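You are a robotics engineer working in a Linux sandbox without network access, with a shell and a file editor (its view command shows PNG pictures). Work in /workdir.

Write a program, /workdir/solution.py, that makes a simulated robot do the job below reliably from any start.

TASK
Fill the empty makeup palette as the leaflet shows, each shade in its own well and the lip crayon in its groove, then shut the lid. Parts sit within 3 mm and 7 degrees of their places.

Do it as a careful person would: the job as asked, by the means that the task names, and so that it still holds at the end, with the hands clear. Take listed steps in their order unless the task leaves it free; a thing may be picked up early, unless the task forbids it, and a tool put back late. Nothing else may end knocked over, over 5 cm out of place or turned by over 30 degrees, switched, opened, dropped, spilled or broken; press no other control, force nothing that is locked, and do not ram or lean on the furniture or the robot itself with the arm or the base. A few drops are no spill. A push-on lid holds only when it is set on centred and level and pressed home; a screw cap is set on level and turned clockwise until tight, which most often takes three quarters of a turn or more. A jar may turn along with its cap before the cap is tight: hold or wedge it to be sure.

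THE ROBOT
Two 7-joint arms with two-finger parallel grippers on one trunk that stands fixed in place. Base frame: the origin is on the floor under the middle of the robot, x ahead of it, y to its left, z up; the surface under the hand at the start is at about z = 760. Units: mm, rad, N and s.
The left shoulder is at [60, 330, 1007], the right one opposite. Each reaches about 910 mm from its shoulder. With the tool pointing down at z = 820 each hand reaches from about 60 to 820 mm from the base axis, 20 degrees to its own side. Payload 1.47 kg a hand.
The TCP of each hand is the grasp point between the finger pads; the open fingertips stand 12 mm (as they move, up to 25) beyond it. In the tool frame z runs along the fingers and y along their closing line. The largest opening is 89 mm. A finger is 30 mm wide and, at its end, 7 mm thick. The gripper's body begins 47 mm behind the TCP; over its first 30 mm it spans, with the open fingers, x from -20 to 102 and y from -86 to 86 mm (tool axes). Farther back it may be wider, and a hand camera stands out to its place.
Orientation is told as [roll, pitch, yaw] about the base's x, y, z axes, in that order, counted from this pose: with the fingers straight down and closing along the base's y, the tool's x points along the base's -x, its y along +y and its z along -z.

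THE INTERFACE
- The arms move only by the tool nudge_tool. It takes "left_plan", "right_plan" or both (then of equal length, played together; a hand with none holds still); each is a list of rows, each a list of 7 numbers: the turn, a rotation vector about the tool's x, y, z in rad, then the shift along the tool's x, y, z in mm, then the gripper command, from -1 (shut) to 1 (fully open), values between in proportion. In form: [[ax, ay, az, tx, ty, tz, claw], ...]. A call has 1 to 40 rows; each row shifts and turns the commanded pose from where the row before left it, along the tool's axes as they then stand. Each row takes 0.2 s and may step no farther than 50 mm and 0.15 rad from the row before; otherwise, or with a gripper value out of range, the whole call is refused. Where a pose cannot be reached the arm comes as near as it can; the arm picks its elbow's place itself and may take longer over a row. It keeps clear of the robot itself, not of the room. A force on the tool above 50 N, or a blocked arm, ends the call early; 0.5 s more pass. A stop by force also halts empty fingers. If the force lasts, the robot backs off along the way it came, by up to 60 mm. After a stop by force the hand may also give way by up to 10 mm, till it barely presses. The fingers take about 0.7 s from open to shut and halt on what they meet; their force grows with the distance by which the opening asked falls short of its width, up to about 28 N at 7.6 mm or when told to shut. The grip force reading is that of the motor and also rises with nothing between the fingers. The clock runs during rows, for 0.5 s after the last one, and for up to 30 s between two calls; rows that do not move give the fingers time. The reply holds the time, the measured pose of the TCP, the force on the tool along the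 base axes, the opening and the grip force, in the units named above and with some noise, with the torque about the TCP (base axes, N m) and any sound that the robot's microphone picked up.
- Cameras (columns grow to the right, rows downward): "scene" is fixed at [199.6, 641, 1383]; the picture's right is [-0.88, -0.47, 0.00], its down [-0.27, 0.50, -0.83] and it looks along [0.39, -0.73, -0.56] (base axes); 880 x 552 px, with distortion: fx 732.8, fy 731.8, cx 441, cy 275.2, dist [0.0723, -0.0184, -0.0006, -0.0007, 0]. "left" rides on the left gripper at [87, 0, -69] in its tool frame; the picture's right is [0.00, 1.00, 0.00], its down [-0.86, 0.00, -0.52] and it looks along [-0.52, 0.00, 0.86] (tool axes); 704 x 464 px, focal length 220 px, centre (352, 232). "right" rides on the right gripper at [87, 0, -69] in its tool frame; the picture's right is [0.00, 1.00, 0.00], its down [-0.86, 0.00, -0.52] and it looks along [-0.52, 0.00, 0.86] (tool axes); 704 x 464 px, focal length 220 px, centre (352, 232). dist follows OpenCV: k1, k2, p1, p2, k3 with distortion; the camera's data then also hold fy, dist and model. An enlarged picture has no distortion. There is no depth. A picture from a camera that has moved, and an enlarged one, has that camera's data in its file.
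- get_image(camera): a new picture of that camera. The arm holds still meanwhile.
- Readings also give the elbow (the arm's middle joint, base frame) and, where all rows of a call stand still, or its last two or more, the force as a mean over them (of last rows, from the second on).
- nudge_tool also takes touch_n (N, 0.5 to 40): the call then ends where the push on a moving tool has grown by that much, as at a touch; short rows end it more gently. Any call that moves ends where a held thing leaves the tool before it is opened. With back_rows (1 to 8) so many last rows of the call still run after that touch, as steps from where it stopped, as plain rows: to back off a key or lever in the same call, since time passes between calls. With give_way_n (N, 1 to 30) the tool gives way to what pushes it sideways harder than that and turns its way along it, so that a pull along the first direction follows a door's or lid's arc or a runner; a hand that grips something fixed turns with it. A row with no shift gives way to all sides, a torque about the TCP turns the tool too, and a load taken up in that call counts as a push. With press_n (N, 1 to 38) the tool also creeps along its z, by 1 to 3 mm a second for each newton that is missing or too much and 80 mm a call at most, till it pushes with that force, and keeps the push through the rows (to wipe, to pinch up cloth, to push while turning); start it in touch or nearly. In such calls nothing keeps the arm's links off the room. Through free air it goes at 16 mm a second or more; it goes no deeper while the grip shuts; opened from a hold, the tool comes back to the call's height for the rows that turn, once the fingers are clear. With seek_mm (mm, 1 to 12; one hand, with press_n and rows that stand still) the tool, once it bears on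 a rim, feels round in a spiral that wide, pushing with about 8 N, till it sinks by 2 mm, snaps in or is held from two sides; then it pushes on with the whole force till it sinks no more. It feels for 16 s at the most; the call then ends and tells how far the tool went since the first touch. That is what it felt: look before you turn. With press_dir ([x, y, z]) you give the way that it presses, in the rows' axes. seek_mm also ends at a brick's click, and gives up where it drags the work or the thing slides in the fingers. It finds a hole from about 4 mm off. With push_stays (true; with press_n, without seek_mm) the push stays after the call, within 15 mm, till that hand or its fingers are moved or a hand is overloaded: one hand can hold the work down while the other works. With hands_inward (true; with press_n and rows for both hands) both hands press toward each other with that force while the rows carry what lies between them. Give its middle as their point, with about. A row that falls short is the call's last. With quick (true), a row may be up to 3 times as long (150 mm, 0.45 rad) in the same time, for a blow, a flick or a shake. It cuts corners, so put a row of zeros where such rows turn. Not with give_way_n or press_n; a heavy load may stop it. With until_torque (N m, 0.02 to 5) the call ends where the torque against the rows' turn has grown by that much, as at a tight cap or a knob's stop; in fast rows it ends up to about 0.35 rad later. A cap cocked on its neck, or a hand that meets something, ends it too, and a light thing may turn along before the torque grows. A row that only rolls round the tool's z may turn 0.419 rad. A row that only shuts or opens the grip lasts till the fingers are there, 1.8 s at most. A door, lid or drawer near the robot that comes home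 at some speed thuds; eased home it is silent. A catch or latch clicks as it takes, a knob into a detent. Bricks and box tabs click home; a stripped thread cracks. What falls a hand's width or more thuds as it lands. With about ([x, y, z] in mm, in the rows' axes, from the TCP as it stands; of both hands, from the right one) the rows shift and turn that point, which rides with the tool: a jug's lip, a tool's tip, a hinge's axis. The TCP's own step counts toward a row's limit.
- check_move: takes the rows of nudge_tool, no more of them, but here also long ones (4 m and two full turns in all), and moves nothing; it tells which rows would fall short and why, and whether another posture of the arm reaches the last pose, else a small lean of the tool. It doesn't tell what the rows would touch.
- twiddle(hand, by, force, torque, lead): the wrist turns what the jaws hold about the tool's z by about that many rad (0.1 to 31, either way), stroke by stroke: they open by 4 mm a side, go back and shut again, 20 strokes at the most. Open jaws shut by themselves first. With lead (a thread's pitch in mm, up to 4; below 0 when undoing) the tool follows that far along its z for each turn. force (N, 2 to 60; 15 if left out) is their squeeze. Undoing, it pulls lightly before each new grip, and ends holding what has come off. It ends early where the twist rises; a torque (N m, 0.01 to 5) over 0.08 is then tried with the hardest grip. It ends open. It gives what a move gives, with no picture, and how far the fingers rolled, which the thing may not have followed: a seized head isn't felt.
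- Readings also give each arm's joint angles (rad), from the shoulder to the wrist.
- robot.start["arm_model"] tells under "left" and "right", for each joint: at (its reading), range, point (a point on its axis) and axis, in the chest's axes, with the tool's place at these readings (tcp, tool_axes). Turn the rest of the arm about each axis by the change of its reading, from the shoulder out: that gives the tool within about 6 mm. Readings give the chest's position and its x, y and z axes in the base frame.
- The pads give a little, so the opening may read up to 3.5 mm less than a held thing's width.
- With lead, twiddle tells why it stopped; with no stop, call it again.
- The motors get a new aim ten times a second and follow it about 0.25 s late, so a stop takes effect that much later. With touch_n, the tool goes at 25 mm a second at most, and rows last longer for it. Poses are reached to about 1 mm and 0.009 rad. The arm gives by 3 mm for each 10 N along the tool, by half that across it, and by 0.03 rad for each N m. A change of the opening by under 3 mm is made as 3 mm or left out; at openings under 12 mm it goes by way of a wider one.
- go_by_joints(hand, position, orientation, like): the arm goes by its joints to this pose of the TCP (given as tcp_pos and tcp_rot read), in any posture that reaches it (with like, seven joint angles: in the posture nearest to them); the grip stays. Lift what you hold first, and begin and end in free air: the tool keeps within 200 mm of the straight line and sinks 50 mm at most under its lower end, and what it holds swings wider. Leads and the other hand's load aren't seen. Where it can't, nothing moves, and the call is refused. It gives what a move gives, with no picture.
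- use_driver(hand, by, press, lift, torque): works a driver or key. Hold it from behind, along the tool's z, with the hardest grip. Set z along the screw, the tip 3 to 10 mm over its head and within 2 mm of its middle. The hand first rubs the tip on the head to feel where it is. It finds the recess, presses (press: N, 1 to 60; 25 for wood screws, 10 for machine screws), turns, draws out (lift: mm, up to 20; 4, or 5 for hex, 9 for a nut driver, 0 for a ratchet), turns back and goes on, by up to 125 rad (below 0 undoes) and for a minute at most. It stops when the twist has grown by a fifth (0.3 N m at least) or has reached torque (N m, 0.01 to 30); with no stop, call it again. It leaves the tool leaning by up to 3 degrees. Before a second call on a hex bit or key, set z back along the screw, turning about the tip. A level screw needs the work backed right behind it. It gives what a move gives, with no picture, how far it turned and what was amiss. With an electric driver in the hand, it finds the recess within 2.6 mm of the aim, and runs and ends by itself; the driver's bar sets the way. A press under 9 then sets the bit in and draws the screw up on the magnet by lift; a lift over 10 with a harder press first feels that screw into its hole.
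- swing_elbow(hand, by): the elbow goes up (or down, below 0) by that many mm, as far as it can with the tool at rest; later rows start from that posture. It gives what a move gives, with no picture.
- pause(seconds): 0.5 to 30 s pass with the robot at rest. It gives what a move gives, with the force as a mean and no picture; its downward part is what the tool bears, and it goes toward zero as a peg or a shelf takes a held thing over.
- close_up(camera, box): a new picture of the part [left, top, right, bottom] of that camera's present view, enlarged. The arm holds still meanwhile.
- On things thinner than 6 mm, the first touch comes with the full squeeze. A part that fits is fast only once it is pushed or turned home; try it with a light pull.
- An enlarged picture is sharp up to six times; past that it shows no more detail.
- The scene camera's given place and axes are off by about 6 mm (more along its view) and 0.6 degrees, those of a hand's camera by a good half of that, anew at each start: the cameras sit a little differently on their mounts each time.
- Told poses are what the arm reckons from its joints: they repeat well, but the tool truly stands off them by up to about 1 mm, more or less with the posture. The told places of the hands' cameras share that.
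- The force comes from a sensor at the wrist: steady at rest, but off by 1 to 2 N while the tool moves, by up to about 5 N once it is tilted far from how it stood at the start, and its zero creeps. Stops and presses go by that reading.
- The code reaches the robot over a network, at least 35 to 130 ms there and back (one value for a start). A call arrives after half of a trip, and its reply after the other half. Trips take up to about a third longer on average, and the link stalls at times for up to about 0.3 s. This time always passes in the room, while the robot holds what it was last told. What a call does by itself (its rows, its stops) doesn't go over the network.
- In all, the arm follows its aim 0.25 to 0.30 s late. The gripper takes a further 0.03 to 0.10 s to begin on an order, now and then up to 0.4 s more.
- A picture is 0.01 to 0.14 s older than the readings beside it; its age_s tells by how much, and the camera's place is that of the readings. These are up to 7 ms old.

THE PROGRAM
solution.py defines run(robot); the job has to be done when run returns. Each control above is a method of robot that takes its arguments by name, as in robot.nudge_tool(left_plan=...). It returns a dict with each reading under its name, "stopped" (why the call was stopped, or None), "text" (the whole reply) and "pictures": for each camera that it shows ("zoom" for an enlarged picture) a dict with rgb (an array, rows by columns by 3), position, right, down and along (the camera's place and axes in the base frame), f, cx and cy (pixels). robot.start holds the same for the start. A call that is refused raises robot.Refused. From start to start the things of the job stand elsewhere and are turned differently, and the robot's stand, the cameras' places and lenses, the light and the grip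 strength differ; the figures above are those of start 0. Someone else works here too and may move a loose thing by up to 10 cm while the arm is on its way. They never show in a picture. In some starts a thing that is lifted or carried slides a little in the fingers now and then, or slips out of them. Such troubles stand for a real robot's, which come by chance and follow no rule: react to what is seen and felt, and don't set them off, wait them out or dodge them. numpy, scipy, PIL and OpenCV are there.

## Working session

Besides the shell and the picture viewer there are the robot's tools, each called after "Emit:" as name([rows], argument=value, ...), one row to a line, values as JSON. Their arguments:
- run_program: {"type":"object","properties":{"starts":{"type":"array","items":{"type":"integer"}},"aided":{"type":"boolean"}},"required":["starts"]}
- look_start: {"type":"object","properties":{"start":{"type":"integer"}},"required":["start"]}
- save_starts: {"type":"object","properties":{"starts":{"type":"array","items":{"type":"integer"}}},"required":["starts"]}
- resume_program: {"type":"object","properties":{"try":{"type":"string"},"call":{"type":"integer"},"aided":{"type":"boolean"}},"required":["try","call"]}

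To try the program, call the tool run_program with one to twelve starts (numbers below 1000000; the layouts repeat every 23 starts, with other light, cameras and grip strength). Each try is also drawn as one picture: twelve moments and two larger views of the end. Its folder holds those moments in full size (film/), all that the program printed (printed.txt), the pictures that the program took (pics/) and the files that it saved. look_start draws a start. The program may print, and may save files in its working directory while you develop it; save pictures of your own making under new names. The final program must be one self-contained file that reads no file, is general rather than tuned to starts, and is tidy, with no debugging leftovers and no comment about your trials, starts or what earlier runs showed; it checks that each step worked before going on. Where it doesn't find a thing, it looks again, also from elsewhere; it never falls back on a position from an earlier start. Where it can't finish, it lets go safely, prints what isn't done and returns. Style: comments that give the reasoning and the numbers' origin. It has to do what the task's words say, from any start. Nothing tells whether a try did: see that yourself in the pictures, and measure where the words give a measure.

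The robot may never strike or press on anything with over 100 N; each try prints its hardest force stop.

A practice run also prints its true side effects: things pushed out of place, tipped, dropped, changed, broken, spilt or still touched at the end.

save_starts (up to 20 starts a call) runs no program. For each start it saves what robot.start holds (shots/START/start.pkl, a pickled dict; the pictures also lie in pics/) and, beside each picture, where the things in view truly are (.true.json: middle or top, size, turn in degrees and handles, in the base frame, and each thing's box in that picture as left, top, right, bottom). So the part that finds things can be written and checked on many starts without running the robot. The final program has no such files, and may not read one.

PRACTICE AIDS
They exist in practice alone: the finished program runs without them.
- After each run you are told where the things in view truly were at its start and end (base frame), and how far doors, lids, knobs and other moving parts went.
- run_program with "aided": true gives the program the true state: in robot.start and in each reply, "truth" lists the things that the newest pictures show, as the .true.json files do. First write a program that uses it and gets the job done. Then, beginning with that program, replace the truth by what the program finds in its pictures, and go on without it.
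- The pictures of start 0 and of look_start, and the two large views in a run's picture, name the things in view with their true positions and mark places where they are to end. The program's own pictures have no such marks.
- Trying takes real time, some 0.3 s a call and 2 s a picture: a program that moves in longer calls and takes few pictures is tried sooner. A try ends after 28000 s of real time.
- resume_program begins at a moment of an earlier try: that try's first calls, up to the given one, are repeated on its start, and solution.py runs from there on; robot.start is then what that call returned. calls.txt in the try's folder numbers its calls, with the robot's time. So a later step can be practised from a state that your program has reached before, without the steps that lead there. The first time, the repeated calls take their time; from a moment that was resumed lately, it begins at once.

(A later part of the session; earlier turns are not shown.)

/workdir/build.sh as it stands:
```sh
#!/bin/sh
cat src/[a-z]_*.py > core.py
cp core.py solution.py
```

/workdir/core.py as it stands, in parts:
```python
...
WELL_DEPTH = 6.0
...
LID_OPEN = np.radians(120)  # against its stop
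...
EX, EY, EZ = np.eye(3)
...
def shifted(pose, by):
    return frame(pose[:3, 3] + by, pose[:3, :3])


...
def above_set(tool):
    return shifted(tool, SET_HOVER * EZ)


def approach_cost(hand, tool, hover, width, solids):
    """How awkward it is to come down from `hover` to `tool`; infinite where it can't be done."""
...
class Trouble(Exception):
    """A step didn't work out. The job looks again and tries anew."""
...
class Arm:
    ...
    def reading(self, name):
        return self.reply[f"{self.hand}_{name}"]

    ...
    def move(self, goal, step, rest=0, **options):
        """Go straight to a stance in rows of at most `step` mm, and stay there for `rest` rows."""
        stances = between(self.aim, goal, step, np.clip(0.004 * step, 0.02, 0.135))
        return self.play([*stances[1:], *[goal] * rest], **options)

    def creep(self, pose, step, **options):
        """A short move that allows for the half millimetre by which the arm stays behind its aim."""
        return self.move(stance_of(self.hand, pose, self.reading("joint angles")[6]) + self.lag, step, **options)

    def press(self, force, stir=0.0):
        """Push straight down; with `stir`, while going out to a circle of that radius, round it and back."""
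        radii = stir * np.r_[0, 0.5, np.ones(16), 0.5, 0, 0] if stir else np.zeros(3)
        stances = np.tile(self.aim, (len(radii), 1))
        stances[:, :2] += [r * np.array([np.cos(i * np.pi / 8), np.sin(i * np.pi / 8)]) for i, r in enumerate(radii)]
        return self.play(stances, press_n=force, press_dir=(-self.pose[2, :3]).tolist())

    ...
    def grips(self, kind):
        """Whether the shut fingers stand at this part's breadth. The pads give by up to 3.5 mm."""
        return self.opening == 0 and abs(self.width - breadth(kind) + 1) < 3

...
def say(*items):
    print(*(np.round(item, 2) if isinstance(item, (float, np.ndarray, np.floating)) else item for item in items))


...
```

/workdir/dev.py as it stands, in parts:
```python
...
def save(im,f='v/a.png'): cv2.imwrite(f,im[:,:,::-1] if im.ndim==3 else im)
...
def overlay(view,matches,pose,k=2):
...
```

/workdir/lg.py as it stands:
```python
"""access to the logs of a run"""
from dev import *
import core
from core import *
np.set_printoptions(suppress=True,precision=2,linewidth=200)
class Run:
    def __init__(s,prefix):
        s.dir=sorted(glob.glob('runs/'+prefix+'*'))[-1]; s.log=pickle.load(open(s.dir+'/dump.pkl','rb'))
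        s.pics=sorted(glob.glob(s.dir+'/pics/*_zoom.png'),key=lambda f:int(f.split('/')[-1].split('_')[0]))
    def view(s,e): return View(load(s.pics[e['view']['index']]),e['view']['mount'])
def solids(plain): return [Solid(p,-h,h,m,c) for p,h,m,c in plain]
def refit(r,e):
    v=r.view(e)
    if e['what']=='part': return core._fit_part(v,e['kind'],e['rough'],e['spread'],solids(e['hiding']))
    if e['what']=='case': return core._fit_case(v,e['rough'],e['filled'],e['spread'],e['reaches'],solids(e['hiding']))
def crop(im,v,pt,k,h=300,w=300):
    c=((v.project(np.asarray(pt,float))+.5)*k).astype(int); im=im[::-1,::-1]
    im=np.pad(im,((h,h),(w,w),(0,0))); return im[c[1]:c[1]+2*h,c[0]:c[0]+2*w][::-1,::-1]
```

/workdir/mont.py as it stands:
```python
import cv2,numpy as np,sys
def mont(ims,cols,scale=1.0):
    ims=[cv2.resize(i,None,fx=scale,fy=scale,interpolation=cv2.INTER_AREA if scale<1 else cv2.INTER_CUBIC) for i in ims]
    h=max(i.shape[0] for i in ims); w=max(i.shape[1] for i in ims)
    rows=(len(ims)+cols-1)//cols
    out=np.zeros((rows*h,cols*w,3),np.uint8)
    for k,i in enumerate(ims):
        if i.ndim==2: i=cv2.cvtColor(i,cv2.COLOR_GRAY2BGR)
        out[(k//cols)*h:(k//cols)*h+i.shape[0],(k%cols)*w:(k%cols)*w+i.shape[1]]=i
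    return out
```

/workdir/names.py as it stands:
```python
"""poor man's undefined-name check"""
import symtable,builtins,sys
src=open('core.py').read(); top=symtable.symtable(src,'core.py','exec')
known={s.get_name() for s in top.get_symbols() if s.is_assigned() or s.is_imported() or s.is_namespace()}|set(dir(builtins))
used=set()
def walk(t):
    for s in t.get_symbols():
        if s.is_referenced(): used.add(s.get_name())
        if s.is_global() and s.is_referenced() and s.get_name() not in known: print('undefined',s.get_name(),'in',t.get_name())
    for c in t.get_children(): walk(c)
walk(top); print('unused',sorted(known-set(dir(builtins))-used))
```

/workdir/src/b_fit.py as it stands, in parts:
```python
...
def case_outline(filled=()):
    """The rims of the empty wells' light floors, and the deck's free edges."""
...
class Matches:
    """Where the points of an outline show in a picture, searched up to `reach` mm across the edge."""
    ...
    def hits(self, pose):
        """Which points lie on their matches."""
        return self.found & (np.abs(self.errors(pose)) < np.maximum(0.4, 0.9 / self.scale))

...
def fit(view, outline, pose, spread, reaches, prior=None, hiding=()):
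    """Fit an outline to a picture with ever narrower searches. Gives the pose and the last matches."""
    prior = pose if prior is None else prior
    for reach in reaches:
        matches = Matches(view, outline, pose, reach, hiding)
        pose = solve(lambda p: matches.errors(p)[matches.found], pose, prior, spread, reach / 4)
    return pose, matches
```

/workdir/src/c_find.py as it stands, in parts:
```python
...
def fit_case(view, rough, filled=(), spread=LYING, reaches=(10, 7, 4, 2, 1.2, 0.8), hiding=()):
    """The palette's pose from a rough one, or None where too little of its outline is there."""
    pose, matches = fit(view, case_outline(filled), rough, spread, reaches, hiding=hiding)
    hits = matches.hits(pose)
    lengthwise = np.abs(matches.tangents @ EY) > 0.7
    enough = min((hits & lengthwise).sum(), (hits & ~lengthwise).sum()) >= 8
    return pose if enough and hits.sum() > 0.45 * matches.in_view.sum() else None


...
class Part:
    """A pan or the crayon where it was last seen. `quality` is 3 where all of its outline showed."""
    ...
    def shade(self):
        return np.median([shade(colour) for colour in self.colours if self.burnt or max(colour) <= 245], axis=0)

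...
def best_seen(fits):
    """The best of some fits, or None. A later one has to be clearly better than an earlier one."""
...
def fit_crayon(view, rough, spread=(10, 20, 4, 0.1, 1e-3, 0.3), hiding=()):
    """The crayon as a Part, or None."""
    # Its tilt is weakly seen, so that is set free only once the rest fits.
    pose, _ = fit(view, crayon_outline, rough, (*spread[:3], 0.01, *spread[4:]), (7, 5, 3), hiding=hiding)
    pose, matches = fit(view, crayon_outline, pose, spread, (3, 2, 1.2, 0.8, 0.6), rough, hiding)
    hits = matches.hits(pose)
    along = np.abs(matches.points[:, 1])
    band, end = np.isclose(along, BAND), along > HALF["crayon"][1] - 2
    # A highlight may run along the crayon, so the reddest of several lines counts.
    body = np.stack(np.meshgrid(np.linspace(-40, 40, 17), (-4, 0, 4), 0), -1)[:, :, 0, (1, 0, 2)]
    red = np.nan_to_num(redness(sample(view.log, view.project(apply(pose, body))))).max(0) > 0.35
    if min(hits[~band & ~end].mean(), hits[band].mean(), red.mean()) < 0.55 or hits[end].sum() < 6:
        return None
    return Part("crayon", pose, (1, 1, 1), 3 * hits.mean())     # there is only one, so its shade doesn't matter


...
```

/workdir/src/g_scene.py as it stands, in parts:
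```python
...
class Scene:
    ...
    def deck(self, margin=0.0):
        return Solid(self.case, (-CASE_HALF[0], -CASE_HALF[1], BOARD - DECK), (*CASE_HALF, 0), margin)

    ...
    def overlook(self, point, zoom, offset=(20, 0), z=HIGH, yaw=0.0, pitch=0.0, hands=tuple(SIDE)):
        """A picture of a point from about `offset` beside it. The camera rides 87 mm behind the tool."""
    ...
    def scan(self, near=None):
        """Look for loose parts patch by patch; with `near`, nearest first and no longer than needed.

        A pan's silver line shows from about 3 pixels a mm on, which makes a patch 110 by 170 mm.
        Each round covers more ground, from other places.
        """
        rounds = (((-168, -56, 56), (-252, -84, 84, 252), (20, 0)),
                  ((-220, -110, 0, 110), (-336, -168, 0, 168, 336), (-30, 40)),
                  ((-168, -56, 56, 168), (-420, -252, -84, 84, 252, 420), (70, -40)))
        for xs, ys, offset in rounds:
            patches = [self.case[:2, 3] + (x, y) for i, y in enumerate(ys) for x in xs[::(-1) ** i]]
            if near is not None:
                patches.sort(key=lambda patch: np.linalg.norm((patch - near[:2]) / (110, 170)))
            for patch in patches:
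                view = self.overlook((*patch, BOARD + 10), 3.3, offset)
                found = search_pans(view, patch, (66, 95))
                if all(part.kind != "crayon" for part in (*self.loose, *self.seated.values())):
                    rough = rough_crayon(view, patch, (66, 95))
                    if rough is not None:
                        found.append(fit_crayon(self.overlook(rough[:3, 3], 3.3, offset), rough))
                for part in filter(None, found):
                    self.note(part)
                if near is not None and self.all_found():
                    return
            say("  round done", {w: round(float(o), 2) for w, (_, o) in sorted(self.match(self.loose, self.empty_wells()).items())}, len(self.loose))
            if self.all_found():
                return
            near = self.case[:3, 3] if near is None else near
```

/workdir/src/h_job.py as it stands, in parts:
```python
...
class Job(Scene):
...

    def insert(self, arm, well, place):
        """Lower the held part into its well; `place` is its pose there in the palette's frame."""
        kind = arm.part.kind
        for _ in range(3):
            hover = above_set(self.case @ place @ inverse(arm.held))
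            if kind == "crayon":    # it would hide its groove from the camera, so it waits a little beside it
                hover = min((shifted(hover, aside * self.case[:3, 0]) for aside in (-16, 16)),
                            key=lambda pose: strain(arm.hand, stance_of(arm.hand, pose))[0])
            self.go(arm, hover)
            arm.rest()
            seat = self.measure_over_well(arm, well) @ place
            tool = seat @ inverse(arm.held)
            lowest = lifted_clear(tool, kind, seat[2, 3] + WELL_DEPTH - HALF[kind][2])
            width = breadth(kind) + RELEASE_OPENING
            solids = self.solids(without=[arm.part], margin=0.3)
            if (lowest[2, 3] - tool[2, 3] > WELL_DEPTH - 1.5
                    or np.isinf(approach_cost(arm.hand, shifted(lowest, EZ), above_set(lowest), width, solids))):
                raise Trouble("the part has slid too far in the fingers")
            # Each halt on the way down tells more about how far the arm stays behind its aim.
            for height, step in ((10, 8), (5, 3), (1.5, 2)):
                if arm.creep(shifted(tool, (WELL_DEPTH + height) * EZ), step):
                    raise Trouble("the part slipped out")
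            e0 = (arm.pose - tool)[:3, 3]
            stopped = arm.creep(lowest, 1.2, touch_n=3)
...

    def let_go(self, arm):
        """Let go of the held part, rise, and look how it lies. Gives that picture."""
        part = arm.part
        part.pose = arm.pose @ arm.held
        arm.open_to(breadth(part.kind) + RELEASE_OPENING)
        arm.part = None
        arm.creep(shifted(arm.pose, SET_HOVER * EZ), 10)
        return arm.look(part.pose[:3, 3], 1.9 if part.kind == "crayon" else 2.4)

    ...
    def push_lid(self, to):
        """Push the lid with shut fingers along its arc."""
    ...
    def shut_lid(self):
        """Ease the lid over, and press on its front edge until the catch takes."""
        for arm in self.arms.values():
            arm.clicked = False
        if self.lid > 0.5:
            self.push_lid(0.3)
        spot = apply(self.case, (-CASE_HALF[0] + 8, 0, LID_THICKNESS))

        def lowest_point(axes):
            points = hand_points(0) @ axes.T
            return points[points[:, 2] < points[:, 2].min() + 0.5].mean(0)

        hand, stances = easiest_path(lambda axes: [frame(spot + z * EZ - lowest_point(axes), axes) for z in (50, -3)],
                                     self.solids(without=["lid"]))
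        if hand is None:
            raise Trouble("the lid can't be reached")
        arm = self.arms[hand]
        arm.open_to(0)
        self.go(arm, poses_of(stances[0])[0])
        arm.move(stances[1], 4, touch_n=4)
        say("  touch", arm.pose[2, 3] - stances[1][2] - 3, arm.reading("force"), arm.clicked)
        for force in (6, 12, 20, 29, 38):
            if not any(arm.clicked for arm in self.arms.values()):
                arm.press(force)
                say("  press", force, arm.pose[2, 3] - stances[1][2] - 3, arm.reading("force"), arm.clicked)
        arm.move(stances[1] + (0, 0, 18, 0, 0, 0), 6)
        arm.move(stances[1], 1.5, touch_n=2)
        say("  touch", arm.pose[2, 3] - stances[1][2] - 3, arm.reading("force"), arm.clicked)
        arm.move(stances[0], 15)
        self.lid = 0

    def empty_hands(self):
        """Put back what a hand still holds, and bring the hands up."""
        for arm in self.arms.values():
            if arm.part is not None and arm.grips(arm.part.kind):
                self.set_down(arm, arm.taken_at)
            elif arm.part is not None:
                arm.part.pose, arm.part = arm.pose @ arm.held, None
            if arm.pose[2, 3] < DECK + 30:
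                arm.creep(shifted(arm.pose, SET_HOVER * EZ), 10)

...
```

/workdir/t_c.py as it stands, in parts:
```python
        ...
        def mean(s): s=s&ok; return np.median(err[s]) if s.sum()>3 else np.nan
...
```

Emit:
run_program(starts=[4])

```text
start 4: the program ran to its end; ended at 1016 s after 668 calls; force stops 0; side effects: none; picture: runs/022_start4/film.png
truly, at the start (base frame, mm): refill case middle [714.0, -75.0, 773.0], turned 92.0 degrees; eyeshadow refill middle [535.0, -305.0, 773.0], turned 145.0 degrees; eyeshadow refill middle [544.0, 155.0, 773.0], turned -58.0 degrees; eyeshadow refill middle [509.0, -247.0, 771.0], turned 152.0 degrees; eyeshadow refill middle [708.0, 103.0, 773.0], turned -159.0 degrees; eyeshadow refill middle [693.0, -280.0, 773.0], turned 172.0 degrees; eyeshadow refill middle [587.0, 36.0, 773.0], turned -148.0 degrees; eyeshadow refill middle [645.0, 103.0, 773.0], turned -63.0 degrees; eyeshadow refill middle [613.0, -348.0, 771.0], turned 51.0 degrees; blush refill middle [694.0, 177.0, 773.0], turned -152.0 degrees; blush refill middle [567.0, -162.0, 773.0], turned -127.0 degrees; lip crayon middle [547.0, -70.0, 773.0], turned -90.0 degrees; refill case lid middle [605.0, -78.0, 833.0], turned to 120.0 degrees (shut 0.0, open 120.0); project board middle [652.0, -70.0, 765.0], turned -90.0 degrees; bangle middle [699.0, 345.0, 765.0], turned -58.0 degrees
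truly, at the end (base frame, mm): refill case middle [718.0, -74.0, 773.0], turned 93.0 degrees; eyeshadow refill middle [687.0, -163.0, 781.0], turned -177.0 degrees; eyeshadow refill middle [686.0, -121.0, 781.0], turned -87.0 degrees; eyeshadow refill middle [684.0, -80.0, 781.0], turned -177.0 degrees; eyeshadow refill middle [682.0, -38.0, 781.0], turned -177.0 degrees; eyeshadow refill middle [733.0, -161.0, 781.0], turned -177.0 degrees; eyeshadow refill middle [731.0, -119.0, 781.0], turned -177.0 degrees; eyeshadow refill middle [729.0, -77.0, 781.0], turned -87.0 degrees; eyeshadow refill middle [728.0, -36.0, 781.0], turned 93.0 degrees; blush refill middle [680.0, 9.0, 781.0], turned -147.0 degrees; blush refill middle [726.0, 12.0, 781.0], turned -124.0 degrees; lip crayon middle [765.0, -96.0, 781.0], turned 92.0 degrees; bangle middle [699.0, 345.0, 765.0], turned -58.0 degrees
truly, parts that move: refill case lid turns from 0 (shut) to 120 (open) degrees: 120 at the start, -0 to 120 on the way, -0 at the end; mirror light knob turns from 0 (shut) to 120 (open) degrees: 0 at the start, 0 to 0 on the way, 0 at the end; mirror head turns from 0 (shut) to 180 (open) degrees: 0 at the start, 0 to 0 on the way, 0 at the end
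 ]
TROUBLE the part has slid too far in the fingers
  down [-0.1 -0.2 -0.1] [1.1, -0.2, 1.7]
  lid seen 120.75 0.78
well 10 [557.82 104.56 773.38] [0. 0.] False 762.7 757.5
  direct 5.71 right 26.0
  take right [556.9  104.8  773.12] change [ 0.91 -0.25 -0.26] [-0.36 -0.    0.08] 2.91
  held [ 0.17 -0.02  0.03] [ 0.    0.   -0.32] 2.34
TROUBLE the palette isn't where it was
  down [0.5 1.  0.1] [0.3, -0.1, 1.4]
  lid seen 120.75 0.77
well 10 [558.13 105.35 773.39] [0. 0.] False 817.2 811.9
  direct 5.73 right 26.0
  take right [557.49 105.66 773.23] change [ 0.64 -0.31 -0.16] [-0.45  0.    0.15] 2.88
  held [ 0.17 -0.31 -0.15] [-0.19  0.   -0.01] 2.31
TROUBLE the palette isn't where it was
  down [0.2 0.9 0.3] [0.5, 0.0, 1.1]
  lid seen 120.25 0.79
well 10 [557.73 106.42 773.63] [0. 0.] False 888.7 883.5
  direct 5.72 right 26.0
  take right [557.02 106.55 773.19] change [ 0.71 -0.14 -0.43] [-0.47 -0.    0.07] 2.91
  held [ 0.31  0.52 -1.38] [-0.37 -0.   -0.06] 2.34
   case [ 1.   -0.91  0.31] [ 0.04 -0.01 -0.42]
   in [-0.02  0.43] [0.08 0.43 4.91] drop 2.99 [0.5, 0.2, 0.9] False
   stir [-0.52  0.63  1.71] [0.9, 1.2, 3.0]
   case [-0.24  1.94  0.02] [-0.   -0.05  0.43]
  seat [ 0.69 -1.45  0.34] 0.12 2.96
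   case [-0.2  -0.98 -0.  ] [-0.04 -0.01  0.07]
  seat [ 0.72 -0.49  0.16] 0.35 3.0
   case [-0.16  0.19  0.  ] [-0.01 -0.    0.04]
  seat [ 0.24 -0.81 -0.58] 0.3 3.0
   case [ 0.58 -0.56  0.8 ] [ 0.04 -0.09 -0.06]
  seat [-0.43 -1.3  -1.47] 0.33 2.98
   case [0.04 0.01 0.76] [ 0.12  0.03 -0.17]
  seat [-0.68 -1.12 -1.1 ] 0.41 2.98
   case [-0.36  0.61  0.  ] [-0.02 -0.01  0.24]
  seat [ 0.53 -0.33 -0.17] 0.25 3.0
   case [-0.35 -0.25  0.  ] [-0.01 -0.01 -0.04]
  seat [ 0.07 -0.28  0.42] 0.13 3.0
   case [ 0.49 -0.1   0.72] [-0.01  0.05  0.01]
  seat [ 0.12 -1.03 -0.8 ] 0.32 3.0
   case [-0.7  -0.72  0.01] [ 0.05 -0.03 -0.05]
  seat [-1.02 -0.19  0.3 ] 0.29 3.0
   case [ 0.39  0.76 -0.  ] [ 0.06 -0.01 -0.16]
  seat [-0.43 -0.42 -0.53] 0.12 3.0
   case [-0.02 -0.4   0.  ] [ 0.04 -0.    0.04]
  seat [-0.3  -0.41  0.06] 0.26 3.0
   case [0.04 0.91 0.  ] [ 0.   -0.    0.13]
  seat [ 0.73 -1.04  0.86] 0.08 2.94
lid right [541.09 -83.08 885.24  -0.     0.11  -0.21] [746.03 -73.43 848.85   0.     0.11  -0.21]
  swung None [0.5, -0.5, 1.1]
  touch 6.53 [0.5, -0.3, 2.0] False
  press 6 6.13 [-0.3, -0.8, 4.5] False
  press 12 5.03 [-2.9, -1.4, 10.1] False
    ['heard: click'] 1005.9
  press 20 0.73 [-4.6, -2.7, 14.4] True
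  touch 1.03 [0.4, -0.4, 1.8] True
.
.
.
```

View /workdir/runs/022_start4/film.png

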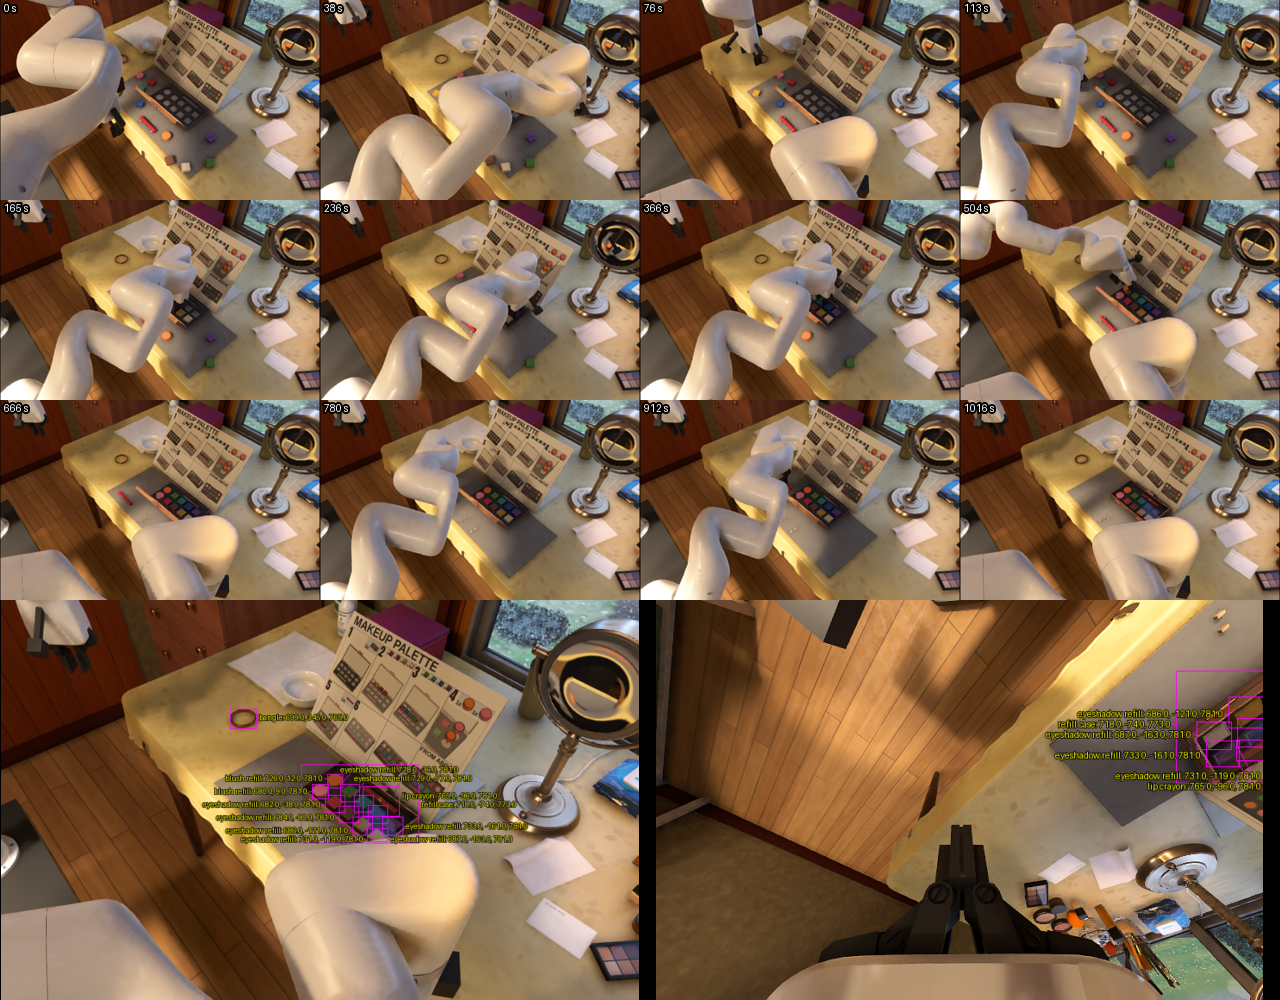

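```bash
cd /workdir && grep "^well\|TROUBLE\|   in\|stir\|by spot" runs/022_start4/printed.txt | cut -c1-130 | head -70
```

```text
well 0 [ 535.33 -305.33  772.89] [ 0.22 -0.04] False 76.3 64.5
   in [ 0.44 -0.05] [-0.26  0.25  0.03] drop 0.0 [-0.8, 0.0, -0.3] False
well 1 [544.76 154.38 772.8 ] [0.03 0.02] True 79.1 102.2
   in [0.23 0.  ] [-0.17  0.1   4.4 ] drop 0.0 [-0.1, 0.2, 0.2] True
   stir [ 0.23 -0.3  -1.  ] [0.0, -1.0, 2.8]
well 2 [ 509.39 -248.08  770.36] [0.1  0.01] False 79.1 131.2
   in [ 0.05 -0.01] [-0.55 -0.01  4.4 ] drop 0.0 [-0.4, 0.4, 0.0] True
   stir [ 0.35  0.19 -0.8 ] [-0.3, -0.6, 2.3]
well 3 [709.14 101.91 772.86] [0.06 0.04] False 79.1 167.4
   in [ 0.27 -0.44] [ 0.07 -0.74  4.73] drop 0.0 [-0.9, 0.3, -0.2] True
   stir [-0.13 -0.54  0.03] [-1.3, 1.0, 3.1]
well 4 [ 693.73 -280.17  772.46] [ 0.1  -0.06] False 199.4 172.2
   in [ 0.31 -0.62] [ 0.21 -0.32  4.99] drop 0.0 [-0.1, 0.7, 0.4] True
   stir [ 0.31  0.28 -0.01] [-0.4, 1.0, 2.5]
well 5 [588.76  35.43 770.91] [-0.   -0.04] False 209.6 238.2
  by spot 2.99 left [556.99 116.98 773.  ]
well 5 [557.39 116.71 773.33] [ 0.03 -0.04] False 293.1 273.2
   in [0.19 0.27] [-0.11 -0.03  4.25] drop 0.0 [0.0, 0.8, 0.0] True
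   stir [ 0.99 -0.13 -0.65] [0.7, 0.3, 2.3]
well 6 [645.93 101.86 771.56] [-0.02  0.12] False 299.0 347.9
   in [-0.02 -0.38] [ 0.08 -0.08  3.94] drop 0.0 [0.0, 0.5, 0.2] True
   stir [-0.02 -0.38 -0.66] [0.4, 0.6, 1.0]
well 7 [ 614.04 -348.68  769.93] [0.06 0.08] False 299.0 373.6
   in [ 0.6  -0.18] [ 0.2  -0.08  4.34] drop 0.0 [0.5, 0.3, 0.2] True
   stir [ 0.2  -0.78 -0.96] [-2.5, -0.6, 2.2]
well 8 [694.97 176.19 773.29] [0.11 0.07] False 299.0 400.0
well 8 [678.52 122.13 773.1 ] [0.12 0.12] False 434.6 407.8
   in [0.11 0.08] [0.31 0.08 4.7 ] drop 0.0 [-0.4, -0.4, -0.5] True
   stir [-0.09 -0.42 -0.5 ] [-1.9, -0.1, 2.8]
well 9 [ 567.82 -162.53  772.61] [0.01 0.01] False 466.0 407.8
   in [-0.29 -0.54] [-0.19 -0.24 -0.06] drop 0.0 [0.2, -0.6, -0.1] False
well 10 [547.49 -70.52 773.46] [0. 0.] False 511.9 407.8
  by spot 21.79 left [558.56 105.19 773.  ]
well 10 [558.79 107.16 773.5 ] [0. 0.] False 568.5 538.8
TROUBLE the part doesn't show in the fingers
well 10 [557.83 104.39 773.29] [0. 0.] False 629.1 621.1
TROUBLE the part slipped out
well 10 [557.3  104.43 773.7 ] [0. 0.] False 660.7 655.5
TROUBLE the palette isn't where it was
well 10 [558.08 104.8  773.53] [0. 0.] False 709.4 704.2
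TROUBLE the part has slid too far in the fingers
well 10 [557.82 104.56 773.38] [0. 0.] False 762.7 757.5
TROUBLE the palette isn't where it was
well 10 [558.13 105.35 773.39] [0. 0.] False 817.2 811.9
TROUBLE the palette isn't where it was
well 10 [557.73 106.42 773.63] [0. 0.] False 888.7 883.5
   in [-0.02  0.43] [0.08 0.43 4.91] drop 2.99 [0.5, 0.2, 0.9] False
   stir [-0.52  0.63  1.71] [0.9, 1.2, 3.0]
```

```bash
cd /workdir && cat dev.py | head -40; grep -n -A12 "^well 10" runs/022_start4/printed.txt | cut -c1-150 | sed -n 1,48p; python3 - <<'EOF'
from lg import *
r=Run('022')
for i,e in enumerate(r.log):
    if e['view'] and e['view']['time']>560 and e['view']['time']<930 and 'measure' in e['by']:
        print(i,e['what'],e['by'],e['view']['index'],e['view']['time'],e['result'] is not None)
EOF
```

```text
import json,glob,cv2,numpy as np
from mont import mont
def load(f):
    j=json.load(open(f[:-4]+'.json')); p={k:(np.array(v,float) if isinstance(v,list) else v) for k,v in j.items()}
    p['rgb']=cv2.imread(f)[:,:,::-1].copy(); return p
def proj(p,X):
    d=np.asarray(X,float)-p['position']
    z=d@p['along']; return np.stack([p['cx']+p['f']*(d@p['right'])/z,p['cy']+p['f']*(d@p['down'])/z],-1)
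def ortho(p,x0,x1,y0,y1,z,res):
    xs=np.arange(x1,x0,-res); ys=np.arange(y1,y0,-res)
    X=np.stack([*np.meshgrid(xs,ys,indexing='ij'),np.full((len(xs),len(ys)),z)],-1)
    uv=(proj(p,X)-0.5).astype(np.float32)
    return cv2.remap(p['rgb'],uv[...,0],uv[...,1],cv2.INTER_LINEAR)
def save(im,f='v/a.png'): cv2.imwrite(f,im[:,:,::-1] if im.ndim==3 else im)
import pickle
def data(s):
    return pickle.load(open(sorted(glob.glob(f'runs/*_start{s}/data.pkl'))[-1],'rb'))
def label(im,t):
    im=np.ascontiguousarray(im); cv2.putText(im,str(t),(4,22),0,0.8,(255,255,0),2); return im
def overlay(view,matches,pose,k=2):
    im=cv2.resize(view.rgb.astype(np.uint8),None,fx=k,fy=k,interpolation=cv2.INTER_CUBIC)
    from core import apply
    p=view.project(apply(pose,matches.points))
    for a,b,f in zip(p,matches.pixels,matches.found):
        if not np.isfinite(a).all() or abs(a).max()>5000: continue
        cv2.circle(im,tuple(np.round((a+.5)*k-.5).astype(int).tolist()),1,(0,255,0) if f else (255,0,255),-1)
        if f: cv2.circle(im,tuple(np.round((b+.5)*k-.5).astype(int).tolist()),1,(255,255,0),-1)
    return im[::-1,::-1].copy()
105:well 10 [547.49 -70.52 773.46] [0. 0.] False 511.9 407.8
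106-  direct inf None None
107-  by spot 21.79 left [558.56 105.19 773.  ]
108-  take left [546.95 -70.28 771.72] change [-1.1   0.25 -1.44] [ 0.53 -0.   -0.36] 2.76
109-  down [ 0.04 -0.66  0.56] [-0.3, 1.7, 0.7]
110:well 10 [558.79 107.16 773.5 ] [0. 0.] False 568.5 538.8
111-  direct 5.68 right 26.0
112-  take right [557.53 104.82 773.28] change [ 1.26  2.34 -0.21] [-0.18 -0.    0.27] 2.91
113-TROUBLE the part doesn't show in the fingers
114-  down [ 0.1 -0.4  1.9] [0.5, 0.2, 1.0]
115-  lid seen 120.75 0.78
116:well 10 [557.83 104.39 773.29] [0. 0.] False 629.1 621.1
117-  direct 5.75 right 26.0
118-  take right [557.11 104.58 773.34] change [ 0.71 -0.19  0.05] [-0.47  0.    0.09] 2.94
119-    stop: stopped in row 3 (right hand): the held thing left the tool; the commanded pose is now the measured one
120-TROUBLE the part slipped out
121-  lid seen 120.5 0.79
122:well 10 [557.3  104.43 773.7 ] [0. 0.] False 660.7 655.5
123-  direct 5.74 right 26.0
124-  take right [556.67 104.61 773.24] change [ 0.63 -0.18 -0.45] [-0.56  0.    0.25] 2.79
125-  held [ 0.1  -0.17  0.45] [-0.73  0.   -0.07] 2.34
126-TROUBLE the palette isn't where it was
127-  down [0.2 0.5 0. ] [-0.2, -0.1, 1.8]
128-  lid seen 120.5 0.79
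129:well 10 [558.08 104.8  773.53] [0. 0.] False 709.4 704.2
130-  direct 5.73 right 26.0
131-  take right [557.35 105.04 773.12] change [ 0.73 -0.25 -0.41] [-0.48  0.    0.22] 2.94
132-  held [ 0.4  -0.09  0.69] [-0.18  0.   -0.01] 2.4
133-   case [ 1.28 -0.43  0.29] [ 0.03 -0.01 -0.2 ]
134-TROUBLE the part has slid too far in the fingers
135-  down [-0.1 -0.2 -0.1] [1.1, -0.2, 1.7]
136-  lid seen 120.75 0.78
137:well 10 [557.82 104.56 773.38] [0. 0.] False 762.7 757.5
138-  direct 5.71 right 26.0
139-  take right [556.9  104.8  773.12] change [ 0.91 -0.25 -0.26] [-0.36 -0.    0.08] 2.91
140-  held [ 0.17 -0.02  0.03] [ 0.    0.   -0.32] 2.34
141-TROUBLE the palette isn't where it was
142-  down [0.5 1.  0.1] [0.3, -0.1, 1.4]
143-  lid seen 120.75 0.77
144:well 10 [558.13 105.35 773.39] [0. 0.] False 817.2 811.9
145-  direct 5.73 right 26.0
146-  take right [557.49 105.66 773.23] change [ 0.64 -0.31 -0.16] [-0.45  0.    0.15] 2.88
147-  held [ 0.17 -0.31 -0.15] [-0.19  0.   -0.01] 2.31
148-TROUBLE the palette isn't where it was
149-  down [0.2 0.9 0.3] [0.5, 0.0, 1.1]
150-  lid seen 120.25 0.79
151:well 10 [557.73 106.42 773.63] [0. 0.] False 888.7 883.5
152-  direct 5.72 right 26.0
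83 part measure_over_well/insert 67 595.2 False
93 part measure_over_well/insert 77 683.2 True
94 case track_case/measure_over_well 77 683.2 False
100 part measure_over_well/insert 83 732.5 True
101 case track_case/measure_over_well 83 732.5 True
107 part measure_over_well/insert 89 785.3 True
108 case track_case/measure_over_well 89 785.3 False
114 part measure_over_well/insert 95 848.0 True
115 case track_case/measure_over_well 95 848.0 False
121 part measure_over_well/insert 101 921.0 True
122 case track_case/measure_over_well 101 921.0 True
```

```bash
cd /workdir && cat > t_e.py <<'EOF'
from lg import *
r=Run('022')
ims=[]
for i in (83,93):
    e=r.log[i]; v=r.view(e); pose=e['result'][0] if e['result'] else e['rough']
    m=Matches(v,crayon_outline,pose,1.2); h=m.hits(pose); print(i,h.sum(),len(h),m.in_view.sum())
    ims.append(overlay(v,m,pose,1))
for i in (94,122):
    e=r.log[i]; v=r.view(e)
    pose,m=fit(v,case_outline(e['filled']),e['rough'],e['spread'],e['reaches'],hiding=solids(e['hiding']))
    h=m.hits(pose); lw=np.abs(m.tangents@EY)>.7; print(i,h.sum(),m.in_view.sum(),(h&lw).sum(),(h&~lw).sum(),(m.in_view&~lw).sum())
    ims.append(overlay(v,m,pose,1))
save(np.vstack([np.hstack(ims[:2]),np.hstack(ims[2:])]))
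EOF
python3 t_e.py
```

```text
83 56 100 100
93 76 100 100
94 42 46 35 7 11
122 44 51 36 8 15
```

View /workdir/v/a.png

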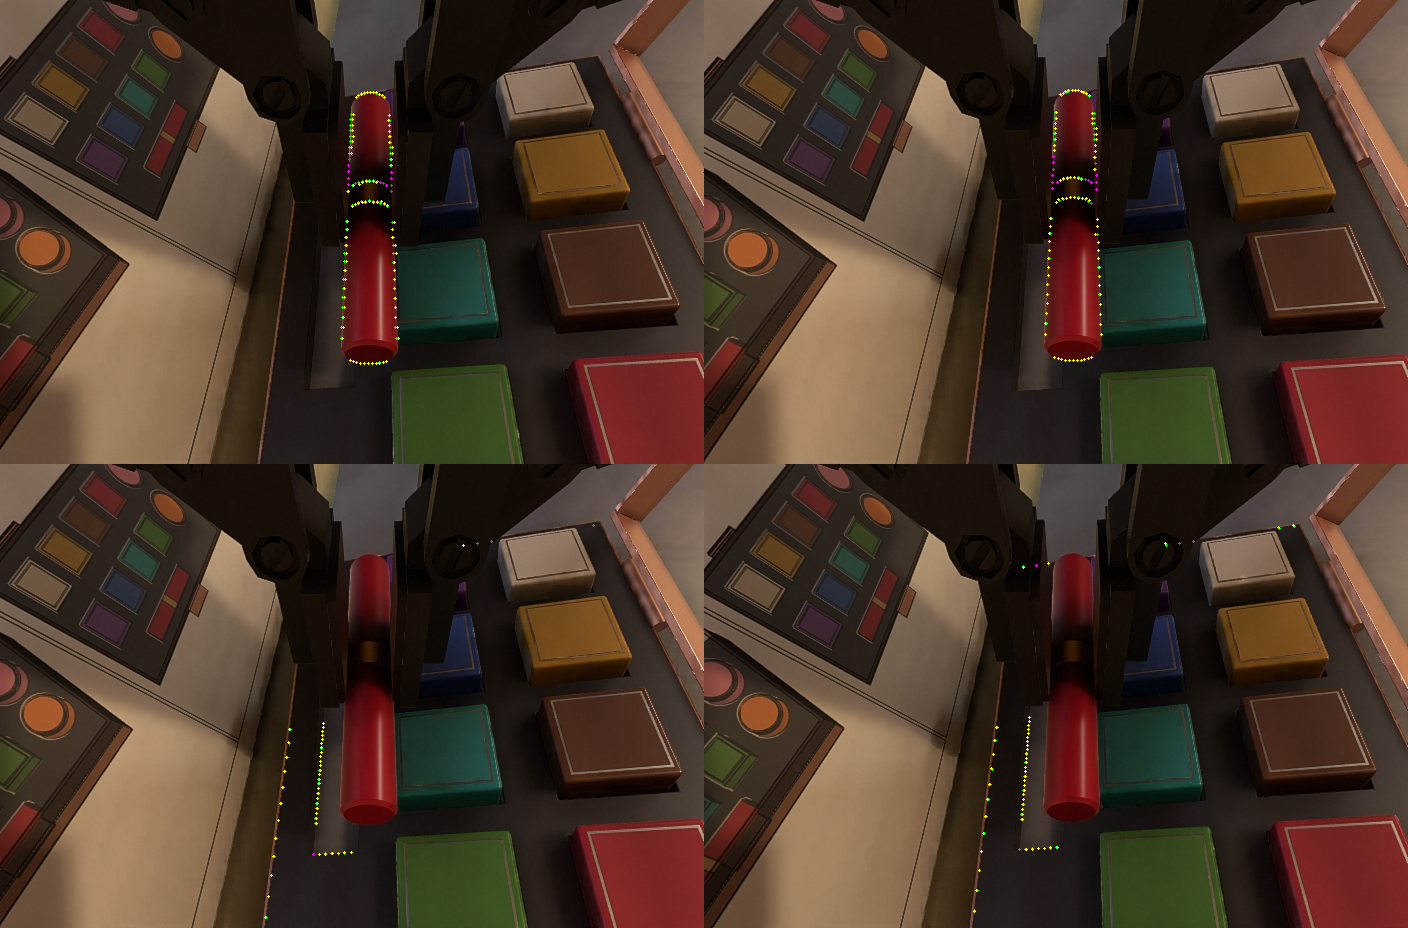

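```bash
cd /workdir && cat > ed.py <<'EOF'
def sub(path, old, new):
    path='src/'+path; s=open(path).read(); assert s.count(old)==1,(path,old[:60],s.count(old)); open(path,'w').write(s.replace(old,new))
def block(path, start, end, new):
    path='src/'+path; s=open(path).read(); a=s.index(start); b=s.index(end,a+1); open(path,'w').write(s[:a]+new+s[b:])
EOF
python3 - <<'EOF'
from ed import *
sub('c_find.py','(hits & ~lengthwise).sum()) >= 8','(hits & ~lengthwise).sum()) >= 5')
sub('c_find.py','''    if min(hits[~band & ~end].mean(), hits[band].mean(), red.mean()) < 0.55 or hits[end].sum() < 6:
        return None
    return Part("crayon", pose, (1, 1, 1), 3 * hits.mean())     # there is only one, so its shade doesn't matter
''','''    # The band needn't show: between the fingers it lies in deep shade. One end is enough.
    quality = 1.5 * (hits[~band & ~end].mean() + min(hits[end].sum() / 10, 1))
    return Part("crayon", pose, (1, 1, 1), quality) if red.mean() > 0.5 else None   # its shade doesn't matter
''')
sub('c_find.py','''    pose, _ = fit(view, crayon_outline, rough, (*spread[:3], 0.01''','''    pose, _ = fit(view, crayon_outline, rough, (*spread[:3], 0.01''')
sub('g_scene.py','''found.append(fit_crayon(self.overlook(rough[:3, 3], 3.3, offset), rough))''','''found.append(best_seen([fit_crayon(self.overlook(rough[:3, 3], 3.3, offset), rough)]))''')
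block('h_job.py','''            if (lowest[2, 3] - tool[2, 3] > WELL_DEPTH - 1.5''','    def let_go(','''            if (lowest[2, 3] - tool[2, 3] > WELL_DEPTH - 0.5
                    or np.isinf(approach_cost(arm.hand, shifted(lowest, EZ), above_set(lowest), width, solids))):
                raise Trouble("the part has slid too far in the fingers")
            if self.sink(arm, tool, lowest):
                return
            arm.creep(shifted(arm.pose, 12 * EZ), 6)
        raise Trouble("the part doesn't go into its well")

''')
sub('h_job.py','''    def insert(self, arm, well, place):''','''    @staticmethod
    def sink(arm, seated, lowest):
        """Lower the tool toward the pose at which its part is seated, as far as `lowest`. Gives whether it went in."""
        # Each halt on the way down tells more about how far the arm stays behind its aim.
        for height, step in ((10, 8), (5, 3), (1.5, 2)):
            if arm.creep(shifted(seated, (WELL_DEPTH + height) * EZ), step):
                raise Trouble("the part slipped out")
        arm.creep(lowest, 1.2, touch_n=3)
        say("   in", (arm.pose - seated)[:3, 3], "drop", (lowest - seated)[2, 3])
        # The play is hardly more than the arm's own error, so a part often lands on the rim, where the tool
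        # reads 4 to 5 mm high. Stirred there, it sinks till it is on the floor or the fingertips are on the deck.
        below = seated[2, 3] + 2
        for radius in (1.2, 2.2):
            if arm.pose[2, 3] > below and arm.grips(arm.part.kind):
                arm.press(3, stir=radius)
                say("   stir", (arm.pose - seated)[:3, 3], arm.reading("force"))
                below = max(below, lowest[2, 3] + 0.3)
        return arm.pose[2, 3] <= below or not arm.grips(arm.part.kind)

    def insert(self, arm, well, place):''')
block('h_job.py','''        arm.move(stances[1], 4, touch_n=4)''','    def empty_hands(','''
        def feel():
            """How far the lid's front stands above shut: 6 mm on the catch, and below 0 with no lid there."""
            arm.move(stances[1], 2, touch_n=2.5)
            say("  touch", arm.pose[2, 3] - stances[1][2] - 3, arm.reading("force"), arm.clicked)
            return arm.pose[2, 3] - stances[1][2] - 3

        if feel() < -1.5:
            self.lid = LID_OPEN
            raise Trouble("the lid hasn't come down")
        for force in (6, 12, 20, 29, 38, 38):   # a catch takes up to 35 N
            if not any(arm.clicked for arm in self.arms.values()):
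                arm.press(force)
                say("  press", force, arm.pose[2, 3] - stances[1][2] - 3, arm.reading("force"), arm.clicked)
        arm.move(stances[1] + np.r_[18 * EZ, 0, 0, 0], 6)
        height = feel()
        arm.move(stances[0], 15)
        if abs(height - 1) > 2.5:
            raise Trouble("the catch hasn't taken")

''')
sub('h_job.py','''        for arm in self.arms.values():
            arm.clicked = False
        if self.lid > 0.5:
            self.push_lid(0.3)
''','''        if self.lid > 0.5:
            self.push_lid(0.3)
''')
sub('h_job.py','''        if feel() < -1.5:''','''        arm.clicked = False
        if feel() < -1.5:''')
sub('h_job.py','''            if not any(arm.clicked for arm in self.arms.values()):
''','''            if not arm.clicked:
''')
EOF
./build.sh && python3 names.py && python3 - <<'EOF'
from lg import *
r=Run('022')
for i,e in enumerate(r.log):
    if e['view'] and e['view']['time']>500 and (e.get('kind')=='crayon' or (e['what']=='case' and e['result'] is None)):
        x=refit(r,e); print(i,e['what'],e['by'],x is not None and (round(x.quality,2) if e['what']=='part' else True))
EOF
```

```text
unused []
80 part take/set_aside 2.79
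81 part set_down/set_aside 2.87
82 part take/fill 2.95
83 part measure_over_well/insert 2.54
84 part set_down/empty_hands 2.95
87 part look_at/recover 3.0
88 part take/fill 2.95
91 part look_at/recover 3.0
92 part take/fill 2.92
93 part measure_over_well/insert 2.57
94 case track_case/measure_over_well True
95 part set_down/empty_hands 2.95
98 part look_at/recover 3.0
99 part take/fill 2.95
100 part measure_over_well/insert 2.57
102 part set_down/empty_hands 2.95
105 part look_at/recover 3.0
106 part take/fill 2.95
107 part measure_over_well/insert 2.62
108 case track_case/measure_over_well True
109 part set_down/empty_hands 2.95
112 part look_at/recover 3.0
113 part take/fill 2.95
114 part measure_over_well/insert 2.57
115 case track_case/measure_over_well True
116 part set_down/empty_hands 2.95
119 part look_at/recover 3.0
120 part take/fill 2.95
121 part measure_over_well/insert 2.6
124 part check_seat/fill 2.96
146 part check_seat/check_from_above 3.0
```

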